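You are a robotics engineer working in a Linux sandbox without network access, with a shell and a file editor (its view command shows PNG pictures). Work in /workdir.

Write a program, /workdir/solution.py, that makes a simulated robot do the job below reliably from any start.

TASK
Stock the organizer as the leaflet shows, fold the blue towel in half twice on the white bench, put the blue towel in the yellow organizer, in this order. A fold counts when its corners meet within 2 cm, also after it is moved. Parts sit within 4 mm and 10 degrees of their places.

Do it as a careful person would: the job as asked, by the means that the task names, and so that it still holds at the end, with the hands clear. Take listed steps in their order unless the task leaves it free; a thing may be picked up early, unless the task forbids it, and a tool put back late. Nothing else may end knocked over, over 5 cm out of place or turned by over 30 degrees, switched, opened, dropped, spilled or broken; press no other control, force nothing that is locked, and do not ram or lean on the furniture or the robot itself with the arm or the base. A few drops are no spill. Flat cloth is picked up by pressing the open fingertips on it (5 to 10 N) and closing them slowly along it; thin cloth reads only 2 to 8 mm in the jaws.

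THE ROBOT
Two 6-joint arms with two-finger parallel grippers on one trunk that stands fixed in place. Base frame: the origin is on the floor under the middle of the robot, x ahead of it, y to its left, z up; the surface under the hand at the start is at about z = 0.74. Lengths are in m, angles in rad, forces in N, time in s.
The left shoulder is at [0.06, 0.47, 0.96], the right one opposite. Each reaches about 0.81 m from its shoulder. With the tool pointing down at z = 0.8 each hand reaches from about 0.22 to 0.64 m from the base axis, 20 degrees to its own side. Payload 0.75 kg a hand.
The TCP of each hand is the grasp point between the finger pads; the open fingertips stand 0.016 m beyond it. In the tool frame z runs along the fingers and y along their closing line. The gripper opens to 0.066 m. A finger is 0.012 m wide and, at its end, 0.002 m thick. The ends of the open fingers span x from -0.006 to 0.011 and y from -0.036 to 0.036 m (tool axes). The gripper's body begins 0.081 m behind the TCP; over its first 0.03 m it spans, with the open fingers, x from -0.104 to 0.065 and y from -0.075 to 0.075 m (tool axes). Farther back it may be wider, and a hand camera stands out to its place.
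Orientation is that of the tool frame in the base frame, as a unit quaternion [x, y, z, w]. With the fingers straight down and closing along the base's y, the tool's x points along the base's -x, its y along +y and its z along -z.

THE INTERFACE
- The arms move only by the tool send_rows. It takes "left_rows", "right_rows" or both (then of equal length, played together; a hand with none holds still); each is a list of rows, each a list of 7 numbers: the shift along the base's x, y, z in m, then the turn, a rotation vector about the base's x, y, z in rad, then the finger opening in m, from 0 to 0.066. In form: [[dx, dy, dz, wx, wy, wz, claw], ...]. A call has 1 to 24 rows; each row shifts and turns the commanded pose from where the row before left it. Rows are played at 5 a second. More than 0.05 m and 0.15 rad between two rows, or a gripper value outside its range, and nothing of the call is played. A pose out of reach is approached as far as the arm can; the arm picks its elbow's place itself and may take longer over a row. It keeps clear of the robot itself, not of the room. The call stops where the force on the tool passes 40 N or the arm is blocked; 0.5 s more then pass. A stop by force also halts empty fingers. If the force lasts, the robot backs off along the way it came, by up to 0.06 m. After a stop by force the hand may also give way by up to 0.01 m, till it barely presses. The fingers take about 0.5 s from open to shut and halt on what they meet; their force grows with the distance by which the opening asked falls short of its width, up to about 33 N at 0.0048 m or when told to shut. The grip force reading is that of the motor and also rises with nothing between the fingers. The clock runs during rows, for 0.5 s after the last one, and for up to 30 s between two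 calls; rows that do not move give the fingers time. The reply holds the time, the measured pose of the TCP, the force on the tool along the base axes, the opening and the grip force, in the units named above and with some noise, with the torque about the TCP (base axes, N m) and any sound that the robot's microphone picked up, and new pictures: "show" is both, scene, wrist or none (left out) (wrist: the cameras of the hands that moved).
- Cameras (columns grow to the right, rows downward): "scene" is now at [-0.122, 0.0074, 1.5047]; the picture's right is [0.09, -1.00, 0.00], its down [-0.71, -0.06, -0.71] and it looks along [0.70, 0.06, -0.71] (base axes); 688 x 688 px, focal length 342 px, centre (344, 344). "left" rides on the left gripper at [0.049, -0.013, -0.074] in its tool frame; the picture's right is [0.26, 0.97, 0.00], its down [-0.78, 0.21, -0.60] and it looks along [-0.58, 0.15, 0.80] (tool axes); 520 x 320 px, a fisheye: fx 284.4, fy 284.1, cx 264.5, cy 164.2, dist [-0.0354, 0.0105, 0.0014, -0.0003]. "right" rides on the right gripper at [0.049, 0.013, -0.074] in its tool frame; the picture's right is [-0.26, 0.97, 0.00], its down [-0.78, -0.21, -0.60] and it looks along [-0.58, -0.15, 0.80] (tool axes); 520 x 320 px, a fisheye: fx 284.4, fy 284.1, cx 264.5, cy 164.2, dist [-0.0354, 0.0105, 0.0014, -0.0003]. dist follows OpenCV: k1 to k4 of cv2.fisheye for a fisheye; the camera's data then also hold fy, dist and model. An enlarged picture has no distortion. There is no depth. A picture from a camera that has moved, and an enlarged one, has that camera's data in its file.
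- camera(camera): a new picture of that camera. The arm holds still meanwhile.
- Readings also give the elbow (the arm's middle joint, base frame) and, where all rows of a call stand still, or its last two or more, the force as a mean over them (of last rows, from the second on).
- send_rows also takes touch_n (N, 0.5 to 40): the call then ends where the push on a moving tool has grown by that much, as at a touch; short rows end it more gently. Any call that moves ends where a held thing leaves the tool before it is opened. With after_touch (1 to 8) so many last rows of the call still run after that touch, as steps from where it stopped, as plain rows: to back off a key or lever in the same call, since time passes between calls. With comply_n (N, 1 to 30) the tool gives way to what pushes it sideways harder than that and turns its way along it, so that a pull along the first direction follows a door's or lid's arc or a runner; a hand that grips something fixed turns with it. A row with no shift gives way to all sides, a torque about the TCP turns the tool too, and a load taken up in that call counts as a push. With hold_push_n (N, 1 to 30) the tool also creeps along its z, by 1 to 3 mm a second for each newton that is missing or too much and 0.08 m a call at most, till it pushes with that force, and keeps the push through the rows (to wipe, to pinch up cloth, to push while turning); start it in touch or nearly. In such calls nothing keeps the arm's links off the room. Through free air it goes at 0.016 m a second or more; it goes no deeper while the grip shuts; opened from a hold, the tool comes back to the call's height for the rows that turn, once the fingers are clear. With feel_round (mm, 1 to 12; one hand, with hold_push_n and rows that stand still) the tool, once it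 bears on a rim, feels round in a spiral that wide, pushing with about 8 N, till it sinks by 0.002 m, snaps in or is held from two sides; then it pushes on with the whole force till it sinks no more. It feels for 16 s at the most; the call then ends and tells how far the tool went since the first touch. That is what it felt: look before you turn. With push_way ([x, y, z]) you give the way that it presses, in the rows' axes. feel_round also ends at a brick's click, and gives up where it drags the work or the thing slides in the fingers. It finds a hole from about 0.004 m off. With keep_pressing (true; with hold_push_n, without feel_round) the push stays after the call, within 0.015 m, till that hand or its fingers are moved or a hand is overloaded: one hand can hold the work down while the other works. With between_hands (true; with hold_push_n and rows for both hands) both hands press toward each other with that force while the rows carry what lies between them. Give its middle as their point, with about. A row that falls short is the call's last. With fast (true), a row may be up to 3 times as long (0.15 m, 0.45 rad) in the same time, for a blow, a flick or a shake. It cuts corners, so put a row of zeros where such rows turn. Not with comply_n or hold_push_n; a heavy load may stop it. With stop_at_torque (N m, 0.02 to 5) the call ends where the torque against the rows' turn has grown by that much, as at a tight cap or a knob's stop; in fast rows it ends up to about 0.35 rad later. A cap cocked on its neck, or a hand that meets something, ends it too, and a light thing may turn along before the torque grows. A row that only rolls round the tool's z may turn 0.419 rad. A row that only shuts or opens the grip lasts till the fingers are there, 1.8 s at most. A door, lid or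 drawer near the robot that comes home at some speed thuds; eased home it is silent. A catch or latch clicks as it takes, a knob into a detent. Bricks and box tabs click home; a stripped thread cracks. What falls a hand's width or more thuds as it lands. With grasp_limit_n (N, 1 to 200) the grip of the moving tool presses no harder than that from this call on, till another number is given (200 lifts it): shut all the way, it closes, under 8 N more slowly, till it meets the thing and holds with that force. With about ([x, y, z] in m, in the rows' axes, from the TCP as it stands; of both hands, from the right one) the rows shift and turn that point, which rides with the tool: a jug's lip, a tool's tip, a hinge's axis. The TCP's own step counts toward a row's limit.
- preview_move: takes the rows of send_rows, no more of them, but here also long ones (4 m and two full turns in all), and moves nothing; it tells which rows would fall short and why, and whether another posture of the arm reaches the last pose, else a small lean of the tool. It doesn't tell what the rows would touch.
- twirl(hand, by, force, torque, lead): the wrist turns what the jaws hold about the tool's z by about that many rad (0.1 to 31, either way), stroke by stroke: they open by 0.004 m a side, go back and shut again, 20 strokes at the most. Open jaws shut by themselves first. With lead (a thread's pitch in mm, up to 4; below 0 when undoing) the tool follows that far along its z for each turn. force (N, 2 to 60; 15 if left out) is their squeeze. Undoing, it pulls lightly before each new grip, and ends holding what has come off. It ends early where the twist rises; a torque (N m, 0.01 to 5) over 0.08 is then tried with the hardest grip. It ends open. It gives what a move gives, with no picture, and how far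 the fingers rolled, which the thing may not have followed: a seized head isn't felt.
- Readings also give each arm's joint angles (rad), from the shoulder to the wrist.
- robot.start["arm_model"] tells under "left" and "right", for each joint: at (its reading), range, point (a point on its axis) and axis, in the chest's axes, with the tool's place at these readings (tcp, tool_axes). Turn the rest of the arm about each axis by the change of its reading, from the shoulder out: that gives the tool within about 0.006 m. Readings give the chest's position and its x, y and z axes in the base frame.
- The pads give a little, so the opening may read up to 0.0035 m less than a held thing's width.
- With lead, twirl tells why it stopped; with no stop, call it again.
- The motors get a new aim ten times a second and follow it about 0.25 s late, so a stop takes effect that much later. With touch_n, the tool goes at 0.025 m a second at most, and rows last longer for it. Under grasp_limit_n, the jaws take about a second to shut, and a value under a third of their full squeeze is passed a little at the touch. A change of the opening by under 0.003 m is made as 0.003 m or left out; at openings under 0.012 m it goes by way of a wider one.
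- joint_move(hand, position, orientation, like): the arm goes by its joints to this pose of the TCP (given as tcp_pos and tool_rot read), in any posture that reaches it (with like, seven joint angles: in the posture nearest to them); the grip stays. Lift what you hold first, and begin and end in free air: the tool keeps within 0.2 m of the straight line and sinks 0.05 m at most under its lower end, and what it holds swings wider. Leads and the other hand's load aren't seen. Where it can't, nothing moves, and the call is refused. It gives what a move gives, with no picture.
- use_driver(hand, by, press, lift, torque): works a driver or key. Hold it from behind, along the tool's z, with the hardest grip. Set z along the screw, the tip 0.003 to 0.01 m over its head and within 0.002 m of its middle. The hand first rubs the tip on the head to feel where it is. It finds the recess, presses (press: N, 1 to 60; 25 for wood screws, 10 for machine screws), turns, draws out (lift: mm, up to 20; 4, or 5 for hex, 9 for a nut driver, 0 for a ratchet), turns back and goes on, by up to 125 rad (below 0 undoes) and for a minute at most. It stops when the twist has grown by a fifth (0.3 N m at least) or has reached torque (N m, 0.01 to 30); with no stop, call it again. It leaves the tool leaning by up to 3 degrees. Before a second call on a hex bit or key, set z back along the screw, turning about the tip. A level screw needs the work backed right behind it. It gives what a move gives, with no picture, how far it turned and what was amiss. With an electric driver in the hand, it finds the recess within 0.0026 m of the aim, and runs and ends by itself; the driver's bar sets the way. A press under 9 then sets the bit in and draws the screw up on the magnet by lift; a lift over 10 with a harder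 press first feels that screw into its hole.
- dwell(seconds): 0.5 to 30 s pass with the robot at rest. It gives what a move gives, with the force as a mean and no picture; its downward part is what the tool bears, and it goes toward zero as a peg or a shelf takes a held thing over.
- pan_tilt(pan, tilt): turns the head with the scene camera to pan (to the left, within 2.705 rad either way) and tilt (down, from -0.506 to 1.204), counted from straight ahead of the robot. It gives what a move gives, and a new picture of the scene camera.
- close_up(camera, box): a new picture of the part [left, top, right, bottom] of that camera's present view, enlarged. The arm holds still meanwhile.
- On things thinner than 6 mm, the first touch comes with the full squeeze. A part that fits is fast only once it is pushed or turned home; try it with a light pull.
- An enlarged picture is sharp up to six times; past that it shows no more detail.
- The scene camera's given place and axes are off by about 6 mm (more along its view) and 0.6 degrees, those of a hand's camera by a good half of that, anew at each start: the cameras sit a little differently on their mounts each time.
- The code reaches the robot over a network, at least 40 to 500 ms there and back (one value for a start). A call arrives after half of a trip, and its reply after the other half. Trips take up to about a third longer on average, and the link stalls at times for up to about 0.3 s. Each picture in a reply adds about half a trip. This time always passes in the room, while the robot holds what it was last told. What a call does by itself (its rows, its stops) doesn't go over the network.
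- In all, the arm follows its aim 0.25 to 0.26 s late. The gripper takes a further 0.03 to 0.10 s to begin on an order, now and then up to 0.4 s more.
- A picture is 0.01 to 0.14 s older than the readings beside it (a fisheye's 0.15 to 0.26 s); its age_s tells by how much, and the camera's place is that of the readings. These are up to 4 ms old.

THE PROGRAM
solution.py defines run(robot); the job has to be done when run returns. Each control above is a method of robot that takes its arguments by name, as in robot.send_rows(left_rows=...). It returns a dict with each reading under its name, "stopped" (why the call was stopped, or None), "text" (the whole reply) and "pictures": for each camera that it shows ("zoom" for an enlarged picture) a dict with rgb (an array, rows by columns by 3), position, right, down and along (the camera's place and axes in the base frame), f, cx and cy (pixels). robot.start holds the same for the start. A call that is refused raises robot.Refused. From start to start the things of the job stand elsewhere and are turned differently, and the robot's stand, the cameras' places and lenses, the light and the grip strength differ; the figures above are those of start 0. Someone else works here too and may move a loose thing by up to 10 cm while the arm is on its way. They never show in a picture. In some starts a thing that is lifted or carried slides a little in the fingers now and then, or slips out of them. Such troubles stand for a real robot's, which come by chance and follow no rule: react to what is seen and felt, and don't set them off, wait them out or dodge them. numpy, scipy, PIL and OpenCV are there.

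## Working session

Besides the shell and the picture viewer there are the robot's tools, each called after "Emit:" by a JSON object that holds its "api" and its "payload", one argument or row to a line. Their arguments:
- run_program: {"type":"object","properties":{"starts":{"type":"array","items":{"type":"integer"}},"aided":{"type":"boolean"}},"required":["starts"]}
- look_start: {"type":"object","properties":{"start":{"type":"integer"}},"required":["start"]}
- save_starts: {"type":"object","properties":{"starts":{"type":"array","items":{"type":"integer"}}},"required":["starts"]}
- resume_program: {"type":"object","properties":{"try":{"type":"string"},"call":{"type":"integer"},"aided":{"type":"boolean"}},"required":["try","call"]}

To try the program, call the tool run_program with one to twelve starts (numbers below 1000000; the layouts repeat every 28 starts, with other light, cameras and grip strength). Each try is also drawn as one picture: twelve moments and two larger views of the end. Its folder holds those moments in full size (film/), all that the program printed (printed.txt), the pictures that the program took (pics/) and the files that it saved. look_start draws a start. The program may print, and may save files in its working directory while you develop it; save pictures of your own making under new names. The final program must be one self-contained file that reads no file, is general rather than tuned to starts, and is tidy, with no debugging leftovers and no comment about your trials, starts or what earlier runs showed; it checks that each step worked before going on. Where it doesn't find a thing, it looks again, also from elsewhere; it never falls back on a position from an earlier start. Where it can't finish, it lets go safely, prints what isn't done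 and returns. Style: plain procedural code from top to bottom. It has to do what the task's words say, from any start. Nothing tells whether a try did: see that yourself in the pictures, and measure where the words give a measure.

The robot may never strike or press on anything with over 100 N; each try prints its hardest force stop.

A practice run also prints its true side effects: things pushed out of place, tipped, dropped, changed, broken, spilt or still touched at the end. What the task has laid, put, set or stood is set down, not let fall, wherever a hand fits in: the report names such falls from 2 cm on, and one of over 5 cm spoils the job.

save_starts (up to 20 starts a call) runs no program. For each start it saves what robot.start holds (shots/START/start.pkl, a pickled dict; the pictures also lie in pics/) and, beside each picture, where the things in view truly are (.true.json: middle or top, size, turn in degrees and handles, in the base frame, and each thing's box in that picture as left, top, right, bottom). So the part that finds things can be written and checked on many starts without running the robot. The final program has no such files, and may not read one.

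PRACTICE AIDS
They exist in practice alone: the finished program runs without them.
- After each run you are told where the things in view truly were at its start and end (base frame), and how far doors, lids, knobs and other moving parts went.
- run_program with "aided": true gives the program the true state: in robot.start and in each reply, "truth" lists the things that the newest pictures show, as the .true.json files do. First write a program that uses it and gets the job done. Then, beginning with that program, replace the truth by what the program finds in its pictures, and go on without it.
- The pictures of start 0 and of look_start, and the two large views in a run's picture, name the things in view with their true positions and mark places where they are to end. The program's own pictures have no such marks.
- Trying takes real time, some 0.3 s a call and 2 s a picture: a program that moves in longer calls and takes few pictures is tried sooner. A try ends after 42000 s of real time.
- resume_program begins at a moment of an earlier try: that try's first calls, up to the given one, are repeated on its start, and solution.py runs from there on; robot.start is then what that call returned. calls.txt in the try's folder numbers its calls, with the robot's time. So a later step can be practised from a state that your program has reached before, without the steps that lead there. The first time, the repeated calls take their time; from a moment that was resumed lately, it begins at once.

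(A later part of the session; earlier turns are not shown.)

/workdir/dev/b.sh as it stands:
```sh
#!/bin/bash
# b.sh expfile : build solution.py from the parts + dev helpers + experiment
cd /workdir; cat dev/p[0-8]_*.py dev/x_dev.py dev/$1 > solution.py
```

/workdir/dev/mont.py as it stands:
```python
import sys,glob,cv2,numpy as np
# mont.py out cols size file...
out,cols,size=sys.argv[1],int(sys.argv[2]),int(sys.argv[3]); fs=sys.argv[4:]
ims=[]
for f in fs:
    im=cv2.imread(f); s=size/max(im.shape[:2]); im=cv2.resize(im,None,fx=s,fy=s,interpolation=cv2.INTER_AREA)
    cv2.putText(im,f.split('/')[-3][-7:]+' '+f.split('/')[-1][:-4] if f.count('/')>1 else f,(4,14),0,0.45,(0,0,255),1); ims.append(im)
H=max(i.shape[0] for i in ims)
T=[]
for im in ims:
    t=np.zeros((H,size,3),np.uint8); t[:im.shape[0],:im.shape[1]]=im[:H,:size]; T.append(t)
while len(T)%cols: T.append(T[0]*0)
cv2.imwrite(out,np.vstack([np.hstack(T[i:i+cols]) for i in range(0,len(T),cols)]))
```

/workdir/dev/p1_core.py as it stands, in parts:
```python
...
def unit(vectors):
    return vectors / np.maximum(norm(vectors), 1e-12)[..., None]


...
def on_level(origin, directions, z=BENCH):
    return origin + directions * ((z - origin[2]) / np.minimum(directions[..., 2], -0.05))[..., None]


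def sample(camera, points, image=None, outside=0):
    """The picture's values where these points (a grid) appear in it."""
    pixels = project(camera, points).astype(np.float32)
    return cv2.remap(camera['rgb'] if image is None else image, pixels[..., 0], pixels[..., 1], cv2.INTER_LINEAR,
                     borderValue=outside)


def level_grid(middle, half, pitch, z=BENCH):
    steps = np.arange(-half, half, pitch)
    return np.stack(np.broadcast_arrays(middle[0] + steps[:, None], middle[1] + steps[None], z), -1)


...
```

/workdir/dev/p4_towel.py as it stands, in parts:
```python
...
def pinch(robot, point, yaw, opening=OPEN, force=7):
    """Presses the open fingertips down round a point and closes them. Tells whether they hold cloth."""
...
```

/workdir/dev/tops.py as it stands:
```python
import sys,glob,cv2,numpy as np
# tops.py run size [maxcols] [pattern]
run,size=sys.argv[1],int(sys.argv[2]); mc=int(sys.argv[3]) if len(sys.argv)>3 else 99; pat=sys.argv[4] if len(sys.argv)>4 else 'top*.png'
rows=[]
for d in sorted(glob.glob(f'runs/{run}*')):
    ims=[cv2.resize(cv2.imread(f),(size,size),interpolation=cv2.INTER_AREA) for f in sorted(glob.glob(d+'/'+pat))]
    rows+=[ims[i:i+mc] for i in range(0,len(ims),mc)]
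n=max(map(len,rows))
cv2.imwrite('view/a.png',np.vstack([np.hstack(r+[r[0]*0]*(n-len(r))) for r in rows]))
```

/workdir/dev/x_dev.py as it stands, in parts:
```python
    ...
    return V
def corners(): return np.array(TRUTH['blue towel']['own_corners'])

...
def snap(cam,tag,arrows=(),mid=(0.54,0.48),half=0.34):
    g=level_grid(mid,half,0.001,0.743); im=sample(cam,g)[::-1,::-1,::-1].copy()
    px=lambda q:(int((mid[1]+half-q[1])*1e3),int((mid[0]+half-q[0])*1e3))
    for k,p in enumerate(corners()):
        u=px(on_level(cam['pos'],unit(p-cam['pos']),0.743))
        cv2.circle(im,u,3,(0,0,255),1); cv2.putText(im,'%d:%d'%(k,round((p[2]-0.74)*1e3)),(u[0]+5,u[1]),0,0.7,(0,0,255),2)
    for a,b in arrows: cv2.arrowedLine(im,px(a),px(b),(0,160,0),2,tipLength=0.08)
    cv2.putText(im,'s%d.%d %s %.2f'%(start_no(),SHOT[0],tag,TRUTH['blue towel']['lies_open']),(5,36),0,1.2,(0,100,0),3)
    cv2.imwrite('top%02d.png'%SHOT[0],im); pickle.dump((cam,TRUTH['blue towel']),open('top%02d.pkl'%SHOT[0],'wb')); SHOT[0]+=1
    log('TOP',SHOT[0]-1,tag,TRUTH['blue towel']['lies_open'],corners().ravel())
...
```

View /workdir/view/a.png

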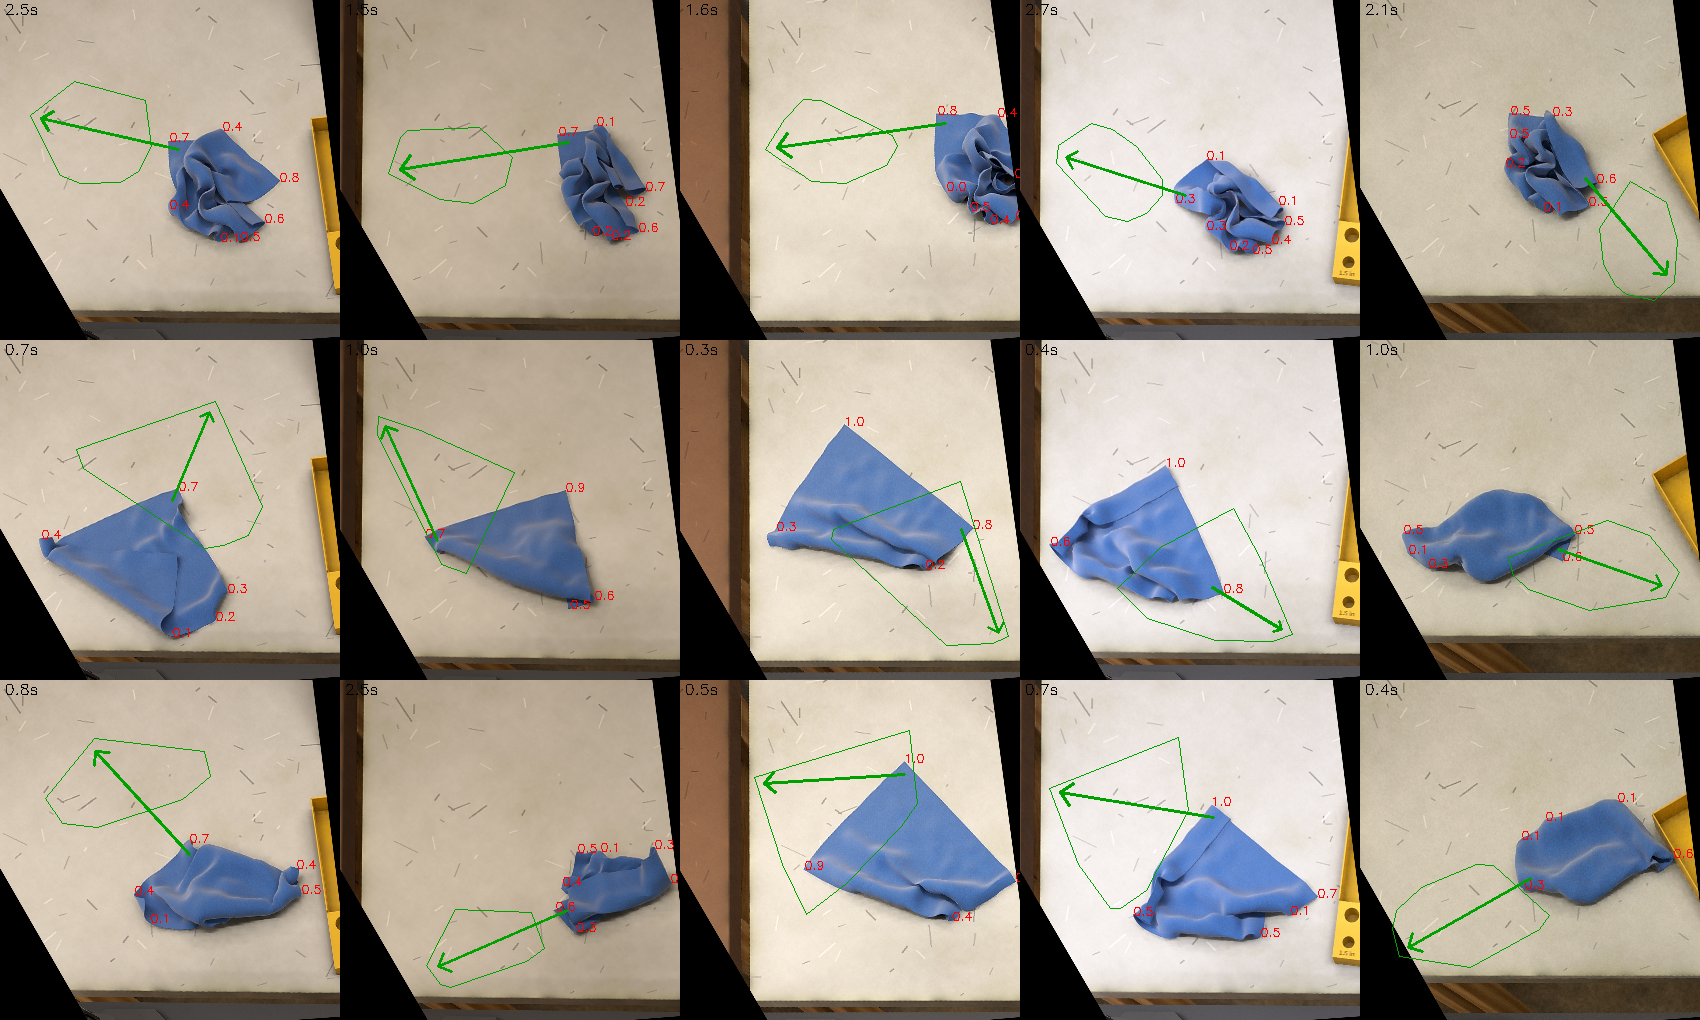

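Emit:
{"api": "run_program", "payload": {
  "starts": [0,1,2,3,6,7],
  "aided": true
}}

```text
start 0: the program ran to its end; ended at 220 s after 84 calls; force stops 0; side effects: none; picture: runs/013_start0/film.png
truly, at the start (base frame, m): yellow organizer middle [0.462, 0.026, 0.755], turned -81.0 degrees; brass pipe nipple middle [0.318, -0.196, 0.759], turned -177.0 degrees; brass pipe nipple middle [0.632, -0.241, 0.765], turned 127.0 degrees; brass pipe nipple middle [0.553, -0.187, 0.772], turned 106.0 degrees; brass pipe nipple middle [0.576, -0.286, 0.778], turned -31.0 degrees; brass pipe nipple middle [0.661, -0.173, 0.784], turned -54.0 degrees; brass pipe nipple middle [0.438, -0.279, 0.791], turned -87.0 degrees; black pipe nipple middle [0.552, -0.35, 0.759], turned -84.0 degrees; black pipe nipple middle [0.343, -0.355, 0.765], turned -179.0 degrees; black pipe nipple middle [0.451, -0.177, 0.772], turned -65.0 degrees; black pipe nipple middle [0.296, -0.277, 0.778], turned 66.0 degrees; black pipe nipple middle [0.35, -0.257, 0.784], turned 119.0 degrees; black pipe nipple middle [0.504, -0.215, 0.791], turned 176.0 degrees; blue towel middle [0.475, 0.37, 0.755], its own corners [[0.439, 0.372, 0.741], [0.402, 0.289, 0.764], [0.508, 0.244, 0.741], [0.585, 0.468, 0.741]], 36% lying open; white bench top [0.595, 0.215, 0.74], turned -90.0 degrees; yellow organizer top [0.516, 0.034, 0.744], turned -81.0 degrees
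truly, at the end (base frame, m): yellow organizer middle [0.462, 0.026, 0.755], turned -81.0 degrees; brass pipe nipple middle [0.318, -0.196, 0.759], turned -177.0 degrees; brass pipe nipple middle [0.632, -0.241, 0.765], turned 127.0 degrees; brass pipe nipple middle [0.553, -0.187, 0.772], turned 106.0 degrees; brass pipe nipple middle [0.576, -0.286, 0.778], turned -31.0 degrees; brass pipe nipple middle [0.661, -0.173, 0.784], turned -54.0 degrees; brass pipe nipple middle [0.438, -0.279, 0.791], turned -87.0 degrees; black pipe nipple middle [0.552, -0.35, 0.759], turned -84.0 degrees; black pipe nipple middle [0.343, -0.355, 0.765], turned -179.0 degrees; black pipe nipple middle [0.451, -0.177, 0.772], turned -65.0 degrees; black pipe nipple middle [0.296, -0.277, 0.778], turned 66.0 degrees; black pipe nipple middle [0.35, -0.257, 0.784], turned 119.0 degrees; black pipe nipple middle [0.504, -0.215, 0.791], turned 176.0 degrees; blue towel middle [0.557, 0.544, 0.745], its own corners [[0.446, 0.445, 0.741], [0.672, 0.382, 0.746], [0.71, 0.697, 0.768], [0.476, 0.701, 0.741]], 77% lying open; white bench top [0.595, 0.215, 0.74], turned -90.0 degrees; yellow organizer top [0.516, 0.034, 0.744], turned -81.0 degrees

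start 1: the program ran to its end; ended at 228 s after 85 calls; force stops 0; side effects: none; picture: runs/013_start1/film.png
truly, at the start (base frame, m): yellow organizer middle [0.446, -0.05, 0.755], turned -85.0 degrees; brass pipe nipple middle [0.336, -0.472, 0.759], turned 51.0 degrees; brass pipe nipple middle [0.516, -0.472, 0.765], turned -138.0 degrees; brass pipe nipple middle [0.331, -0.346, 0.772], turned -148.0 degrees; brass pipe nipple middle [0.554, -0.382, 0.778], turned -109.0 degrees; brass pipe nipple middle [0.467, -0.331, 0.784], turned -79.0 degrees; brass pipe nipple middle [0.523, -0.337, 0.791], turned -104.0 degrees; black pipe nipple middle [0.323, -0.417, 0.759], turned 140.0 degrees; black pipe nipple middle [0.461, -0.405, 0.765], turned -107.0 degrees; black pipe nipple middle [0.614, -0.409, 0.772], turned -130.0 degrees; black pipe nipple middle [0.602, -0.286, 0.778], turned -171.0 degrees; black pipe nipple middle [0.404, -0.255, 0.784], turned 164.0 degrees; black pipe nipple middle [0.399, -0.379, 0.791], turned -154.0 degrees; blue towel middle [0.504, 0.28, 0.757], its own corners [[0.467, 0.289, 0.741], [0.41, 0.219, 0.771], [0.48, 0.223, 0.769], [0.613, 0.371, 0.741]], 29% lying open; white bench top [0.595, 0.115, 0.74], turned -90.0 degrees; yellow organizer top [0.501, -0.045, 0.744], turned -85.0 degrees
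truly, at the end (base frame, m): yellow organizer middle [0.446, -0.05, 0.755], turned -85.0 degrees; brass pipe nipple middle [0.336, -0.472, 0.759], turned 51.0 degrees; brass pipe nipple middle [0.516, -0.472, 0.765], turned -138.0 degrees; brass pipe nipple middle [0.331, -0.346, 0.772], turned -148.0 degrees; brass pipe nipple middle [0.554, -0.382, 0.778], turned -109.0 degrees; brass pipe nipple middle [0.467, -0.331, 0.784], turned -79.0 degrees; brass pipe nipple middle [0.523, -0.337, 0.791], turned -104.0 degrees; black pipe nipple middle [0.323, -0.417, 0.759], turned 140.0 degrees; black pipe nipple middle [0.461, -0.405, 0.765], turned -107.0 degrees; black pipe nipple middle [0.614, -0.409, 0.772], turned -130.0 degrees; black pipe nipple middle [0.602, -0.286, 0.778], turned -171.0 degrees; black pipe nipple middle [0.404, -0.255, 0.784], turned 164.0 degrees; black pipe nipple middle [0.399, -0.379, 0.791], turned -154.0 degrees; blue towel middle [0.53, 0.381, 0.743], its own corners [[0.381, 0.253, 0.754], [0.646, 0.212, 0.741], [0.691, 0.541, 0.744], [0.398, 0.541, 0.741]], 87% lying open; white bench top [0.595, 0.115, 0.74], turned -90.0 degrees; yellow organizer top [0.501, -0.045, 0.744], turned -85.0 degrees

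start 2: the program ran to its end; ended at 222 s after 85 calls; force stops 0; side effects: none; picture: runs/013_start2/film.png
truly, at the start (base frame, m): yellow organizer middle [0.496, -0.048, 0.755], turned -92.0 degrees; brass pipe nipple middle [0.428, -0.571, 0.759], turned -101.0 degrees; brass pipe nipple middle [0.574, -0.489, 0.765], turned -70.0 degrees; brass pipe nipple middle [0.501, -0.33, 0.772], turned 42.0 degrees; brass pipe nipple middle [0.412, -0.303, 0.778], turned -93.0 degrees; brass pipe nipple middle [0.498, -0.497, 0.784], turned -75.0 degrees; brass pipe nipple middle [0.469, -0.414, 0.791], turned -71.0 degrees; black pipe nipple middle [0.575, -0.31, 0.759], turned -9.0 degrees; black pipe nipple middle [0.295, -0.163, 0.765], turned -162.0 degrees; black pipe nipple middle [0.402, -0.382, 0.772], turned 151.0 degrees; black pipe nipple middle [0.494, -0.55, 0.778], turned 115.0 degrees; black pipe nipple middle [0.408, -0.444, 0.784], turned 148.0 degrees; black pipe nipple middle [0.682, -0.489, 0.791], turned -122.0 degrees; blue towel middle [0.528, 0.185, 0.757], its own corners [[0.49, 0.174, 0.741], [0.49, 0.097, 0.776], [0.531, 0.08, 0.779], [0.66, 0.287, 0.741]], 37% lying open; white bench top [0.595, 0.015, 0.74], turned -90.0 degrees; yellow organizer top [0.551, -0.05, 0.744], turned -92.0 degrees
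truly, at the end (base frame, m): yellow organizer middle [0.496, -0.048, 0.755], turned -92.0 degrees; brass pipe nipple middle [0.428, -0.571, 0.759], turned -101.0 degrees; brass pipe nipple middle [0.574, -0.489, 0.765], turned -70.0 degrees; brass pipe nipple middle [0.501, -0.33, 0.772], turned 42.0 degrees; brass pipe nipple middle [0.412, -0.303, 0.778], turned -93.0 degrees; brass pipe nipple middle [0.498, -0.497, 0.784], turned -75.0 degrees; brass pipe nipple middle [0.469, -0.414, 0.791], turned -71.0 degrees; black pipe nipple middle [0.575, -0.31, 0.759], turned -9.0 degrees; black pipe nipple middle [0.295, -0.163, 0.765], turned -162.0 degrees; black pipe nipple middle [0.402, -0.382, 0.772], turned 151.0 degrees; black pipe nipple middle [0.494, -0.55, 0.778], turned 115.0 degrees; black pipe nipple middle [0.408, -0.444, 0.784], turned 148.0 degrees; black pipe nipple middle [0.682, -0.489, 0.791], turned -122.0 degrees; blue towel middle [0.562, 0.293, 0.744], its own corners [[0.532, 0.135, 0.741], [0.707, 0.172, 0.771], [0.68, 0.475, 0.745], [0.411, 0.421, 0.741]], 82% lying open; white bench top [0.595, 0.015, 0.74], turned -90.0 degrees; yellow organizer top [0.551, -0.05, 0.744], turned -92.0 degrees

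start 3: the program ran to its end; ended at 213 s after 83 calls; force stops 0; side effects: none; picture: runs/013_start3/film.png
truly, at the start (base frame, m): yellow organizer middle [0.454, 0.026, 0.755], turned -97.0 degrees; brass pipe nipple middle [0.612, -0.342, 0.759], turned -51.0 degrees; brass pipe nipple middle [0.526, -0.206, 0.765], turned -89.0 degrees; brass pipe nipple middle [0.437, -0.463, 0.772], turned 41.0 degrees; brass pipe nipple middle [0.469, -0.266, 0.778], turned -14.0 degrees; brass pipe nipple middle [0.562, -0.349, 0.784], turned -77.0 degrees; brass pipe nipple middle [0.322, -0.283, 0.791], turned -83.0 degrees; black pipe nipple middle [0.282, -0.424, 0.759], turned -104.0 degrees; black pipe nipple middle [0.622, -0.466, 0.765], turned -30.0 degrees; black pipe nipple middle [0.497, -0.489, 0.772], turned 43.0 degrees; black pipe nipple middle [0.578, -0.289, 0.778], turned 92.0 degrees; black pipe nipple middle [0.479, -0.374, 0.784], turned -3.0 degrees; black pipe nipple middle [0.708, -0.415, 0.791], turned 74.0 degrees; blue towel middle [0.442, 0.368, 0.759], its own corners [[0.412, 0.346, 0.741], [0.407, 0.279, 0.771], [0.415, 0.29, 0.766], [0.477, 0.482, 0.741]], 27% lying open; white bench top [0.595, 0.115, 0.74], turned -90.0 degrees; yellow organizer top [0.508, 0.019, 0.744], turned -97.0 degrees
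truly, at the end (base frame, m): yellow organizer middle [0.454, 0.026, 0.755], turned -97.0 degrees; brass pipe nipple middle [0.612, -0.342, 0.759], turned -51.0 degrees; brass pipe nipple middle [0.526, -0.206, 0.765], turned -89.0 degrees; brass pipe nipple middle [0.437, -0.463, 0.772], turned 41.0 degrees; brass pipe nipple middle [0.469, -0.266, 0.778], turned -14.0 degrees; brass pipe nipple middle [0.562, -0.349, 0.784], turned -77.0 degrees; brass pipe nipple middle [0.322, -0.283, 0.791], turned -83.0 degrees; black pipe nipple middle [0.282, -0.424, 0.759], turned -104.0 degrees; black pipe nipple middle [0.622, -0.466, 0.765], turned -30.0 degrees; black pipe nipple middle [0.497, -0.489, 0.772], turned 43.0 degrees; black pipe nipple middle [0.578, -0.289, 0.778], turned 92.0 degrees; black pipe nipple middle [0.479, -0.374, 0.784], turned -3.0 degrees; black pipe nipple middle [0.708, -0.415, 0.791], turned 74.0 degrees; blue towel middle [0.46, 0.51, 0.745], its own corners [[0.329, 0.512, 0.746], [0.362, 0.343, 0.741], [0.672, 0.457, 0.742], [0.548, 0.658, 0.741]], 75% lying open; white bench top [0.595, 0.115, 0.74], turned -90.0 degrees; yellow organizer top [0.508, 0.019, 0.744], turned -97.0 degrees

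start 6: the program ran to its end; ended at 218 s after 79 calls; force stops 0; side effects: none; picture: runs/013_start6/film.png
truly, at the start (base frame, m): yellow organizer middle [0.545, 0.011, 0.755], turned 4.0 degrees; brass pipe nipple middle [0.48, -0.306, 0.759], turned -107.0 degrees; brass pipe nipple middle [0.571, -0.476, 0.765], turned 33.0 degrees; brass pipe nipple middle [0.42, -0.244, 0.772], turned 158.0 degrees; brass pipe nipple middle [0.664, -0.391, 0.778], turned -115.0 degrees; brass pipe nipple middle [0.544, -0.302, 0.784], turned -59.0 degrees; brass pipe nipple middle [0.573, -0.247, 0.791], turned -77.0 degrees; black pipe nipple middle [0.694, -0.209, 0.759], turned 169.0 degrees; black pipe nipple middle [0.39, -0.454, 0.765], turned 31.0 degrees; black pipe nipple middle [0.612, -0.393, 0.772], turned -93.0 degrees; black pipe nipple middle [0.657, -0.459, 0.778], turned -100.0 degrees; black pipe nipple middle [0.497, -0.37, 0.784], turned 50.0 degrees; black pipe nipple middle [0.487, -0.462, 0.791], turned -159.0 degrees; blue towel middle [0.6, 0.361, 0.758], its own corners [[0.577, 0.347, 0.741], [0.552, 0.28, 0.76], [0.653, 0.236, 0.741], [0.686, 0.464, 0.741]], 31% lying open; white bench top [0.695, 0.115, 0.74], turned -90.0 degrees; yellow organizer top [0.541, 0.066, 0.744], turned 4.0 degrees
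truly, at the end (base frame, m): yellow organizer middle [0.545, 0.011, 0.755], turned 4.0 degrees; brass pipe nipple middle [0.48, -0.306, 0.759], turned -107.0 degrees; brass pipe nipple middle [0.571, -0.476, 0.765], turned 33.0 degrees; brass pipe nipple middle [0.42, -0.244, 0.772], turned 158.0 degrees; brass pipe nipple middle [0.664, -0.391, 0.778], turned -115.0 degrees; brass pipe nipple middle [0.544, -0.302, 0.784], turned -59.0 degrees; brass pipe nipple middle [0.573, -0.247, 0.791], turned -77.0 degrees; black pipe nipple middle [0.694, -0.209, 0.759], turned 169.0 degrees; black pipe nipple middle [0.39, -0.454, 0.765], turned 31.0 degrees; black pipe nipple middle [0.612, -0.393, 0.772], turned -93.0 degrees; black pipe nipple middle [0.657, -0.459, 0.778], turned -100.0 degrees; black pipe nipple middle [0.497, -0.37, 0.784], turned 50.0 degrees; black pipe nipple middle [0.487, -0.462, 0.791], turned -159.0 degrees; blue towel middle [0.532, 0.635, 0.745], its own corners [[0.363, 0.675, 0.754], [0.508, 0.572, 0.749], [0.622, 0.59, 0.749], [0.682, 0.719, 0.741]], 44% lying open; white bench top [0.695, 0.115, 0.74], turned -90.0 degrees; yellow organizer top [0.541, 0.066, 0.744], turned 4.0 degrees

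start 7: the program ran to its end; ended at 236 s after 85 calls; force stops 0; side effects: none; picture: runs/013_start7/film.png
truly, at the start (base frame, m): yellow organizer middle [0.514, 0.013, 0.755], turned -59.0 degrees; brass pipe nipple middle [0.39, -0.431, 0.759], turned -79.0 degrees; brass pipe nipple middle [0.627, -0.418, 0.765], turned -92.0 degrees; brass pipe nipple middle [0.658, -0.353, 0.772], turned 11.0 degrees; brass pipe nipple middle [0.317, -0.402, 0.778], turned -113.0 degrees; brass pipe nipple middle [0.546, -0.348, 0.784], turned -71.0 degrees; brass pipe nipple middle [0.603, -0.295, 0.791], turned -93.0 degrees; black pipe nipple middle [0.33, -0.281, 0.759], turned -46.0 degrees; black pipe nipple middle [0.455, -0.307, 0.765], turned 80.0 degrees; black pipe nipple middle [0.506, -0.253, 0.772], turned -53.0 degrees; black pipe nipple middle [0.413, -0.247, 0.778], turned 46.0 degrees; black pipe nipple middle [0.685, -0.255, 0.784], turned 71.0 degrees; black pipe nipple middle [0.376, -0.366, 0.791], turned -1.0 degrees; blue towel middle [0.542, 0.415, 0.759], its own corners [[0.508, 0.411, 0.741], [0.472, 0.345, 0.779], [0.486, 0.354, 0.769], [0.66, 0.499, 0.741]], 28% lying open; white bench top [0.645, 0.165, 0.74], turned -90.0 degrees; yellow organizer top [0.561, 0.041, 0.744], turned -59.0 degrees
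truly, at the end (base frame, m): yellow organizer middle [0.514, 0.013, 0.755], turned -59.0 degrees; brass pipe nipple middle [0.39, -0.431, 0.759], turned -79.0 degrees; brass pipe nipple middle [0.627, -0.418, 0.765], turned -92.0 degrees; brass pipe nipple middle [0.658, -0.353, 0.772], turned 11.0 degrees; brass pipe nipple middle [0.317, -0.402, 0.778], turned -113.0 degrees; brass pipe nipple middle [0.546, -0.348, 0.784], turned -71.0 degrees; brass pipe nipple middle [0.603, -0.295, 0.791], turned -93.0 degrees; black pipe nipple middle [0.33, -0.281, 0.759], turned -46.0 degrees; black pipe nipple middle [0.455, -0.307, 0.765], turned 80.0 degrees; black pipe nipple middle [0.506, -0.253, 0.772], turned -53.0 degrees; black pipe nipple middle [0.413, -0.247, 0.778], turned 46.0 degrees; black pipe nipple middle [0.685, -0.255, 0.784], turned 71.0 degrees; black pipe nipple middle [0.376, -0.366, 0.791], turned -1.0 degrees; blue towel middle [0.591, 0.412, 0.744], its own corners [[0.635, 0.53, 0.741], [0.432, 0.548, 0.755], [0.482, 0.225, 0.741], [0.752, 0.291, 0.767]], 86% lying open; white bench top [0.645, 0.165, 0.74], turned -90.0 degrees; yellow organizer top [0.561, 0.041, 0.744], turned -59.0 degrees
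```

```bash
cd /workdir; python3 dev/tops.py 013 250 8; grep -h "STOP\|False\|foldpinch" runs/013*/log.txt | cut -c1-100
```

```text
210   STOP stopped in row 5 (left hand): the held thing left the tool; the commanded pose is now the
17   STOP stopped in row 7 (left hand): the held thing left the tool; the commanded pose is now the 
85   STOP stopped in row 6 (left hand): the held thing left the tool; the commanded pose is now the 
44   STOP stopped in row 5 (left hand): the held thing left the tool; the commanded pose is now the 
47  drag False 0.0304
58   STOP stopped in row 7 (left hand): the held thing left the tool; the commanded pose is now the 
207  foldpinch True 0.0023
```

View /workdir/view/a.png

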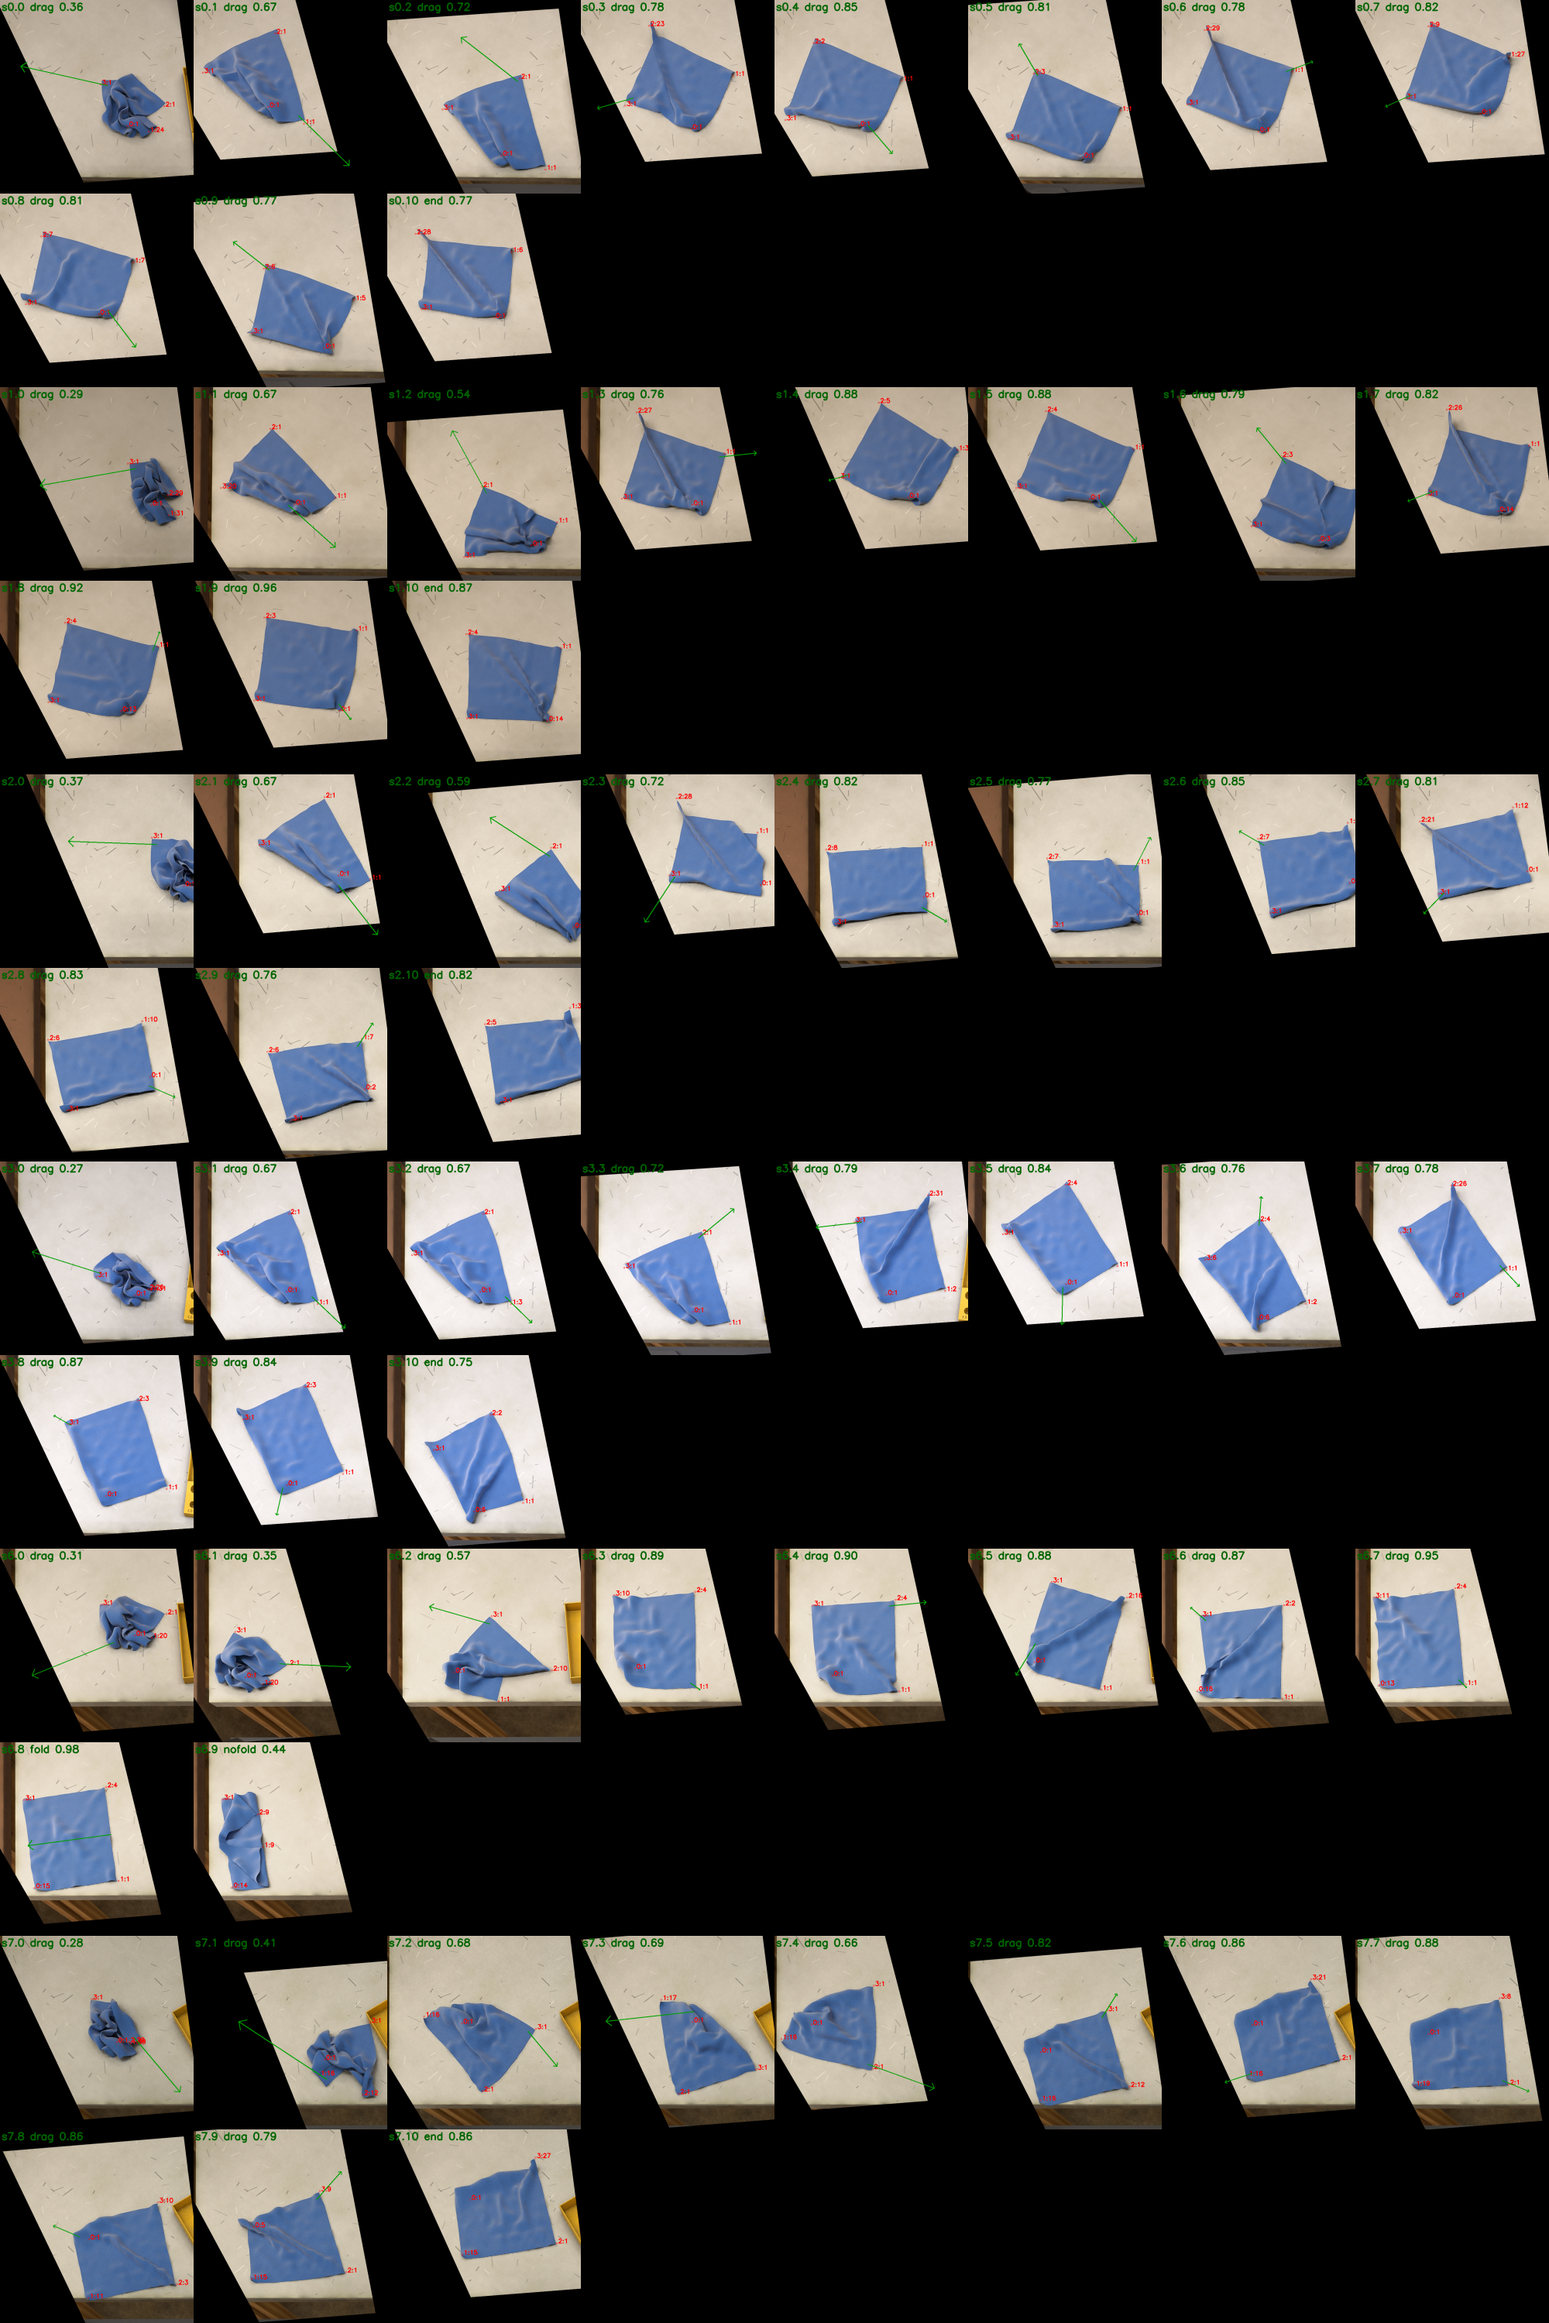

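```bash
cd /workdir
cat > dev/crop.py <<'E'
import sys,pickle
exec(open('/workdir/dev/p1_core.py').read())
# crop.py run size cols s.k s.k ... : towel-centred crops
run,size,cols=sys.argv[1],int(sys.argv[2]),int(sys.argv[3]); ims=[]
for a in sys.argv[4:]:
    s,k=a.split('.'); cam,t=pickle.load(open(f'runs/{run}_start{s}/top{int(k):02d}.pkl','rb')); C=np.array(t['own_corners']); mid=t['centre']; half=0.23; pt=2*half/size
    im=sample(cam,level_grid(mid,half,pt,0.743))[:size,:size][::-1,::-1,::-1].copy()
    for j,p in enumerate(C):
        q=on_level(cam['pos'],unit(p-cam['pos']),0.743); u=(int((mid[1]+half-q[1])/pt),int((mid[0]+half-q[0])/pt))
        cv2.circle(im,u,2,(0,0,255),1); cv2.putText(im,'%d:%d'%(j,round((p[2]-0.74)*1e3)),(u[0]+4,u[1]),0,0.4,(0,0,255),1)
    cv2.putText(im,a+' %.2f'%t['lies_open'],(4,16),0,0.55,(0,100,0),2); ims.append(im)
while len(ims)%cols: ims.append(ims[0]*0)
cv2.imwrite('view/a.png',np.vstack([np.hstack(ims[i:i+cols]) for i in range(0,len(ims),cols)]))
E
python3 dev/crop.py 013 480 4 6.8 6.9 2.8 0.4 7.7 0.3 1.9 3.8; cp view/a.png view/b.png; python3 dev/mont.py view/c.png 3 520 $(ls runs/013_start6/pics/*_left.png | tail -2) $(ls runs/013_start6/pics/*_scene.png | tail -1); python3 -c "
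import cv2,numpy as np
a=cv2.imread('view/b.png');c=cv2.imread('view/c.png'); s=cv2.imread(sorted(__import__('glob').glob('runs/013_start6/pics/*_scene.png'))[-1])[250:450,40:340]; s=cv2.resize(s,(480,320),interpolation=cv2.INTER_CUBIC)
r=np.zeros((320,1920,3),np.uint8); r[:,:1040]=c[:320,:1040]; r[:,1040:1520]=s; cv2.imwrite('view/a.png',np.vstack([a,r]))"; grep TOP runs/013_start6/log.txt | tail -2
```

```text
192 TOP 8 fold 0.98 [0.361 0.688 0.755 0.394 0.405 0.741 0.721 0.447 0.744 0.68  0.737 0.741]
217 TOP 9 nofold 0.44 [0.363 0.675 0.754 0.508 0.572 0.749 0.622 0.59  0.749 0.682 0.719 0.741]
```

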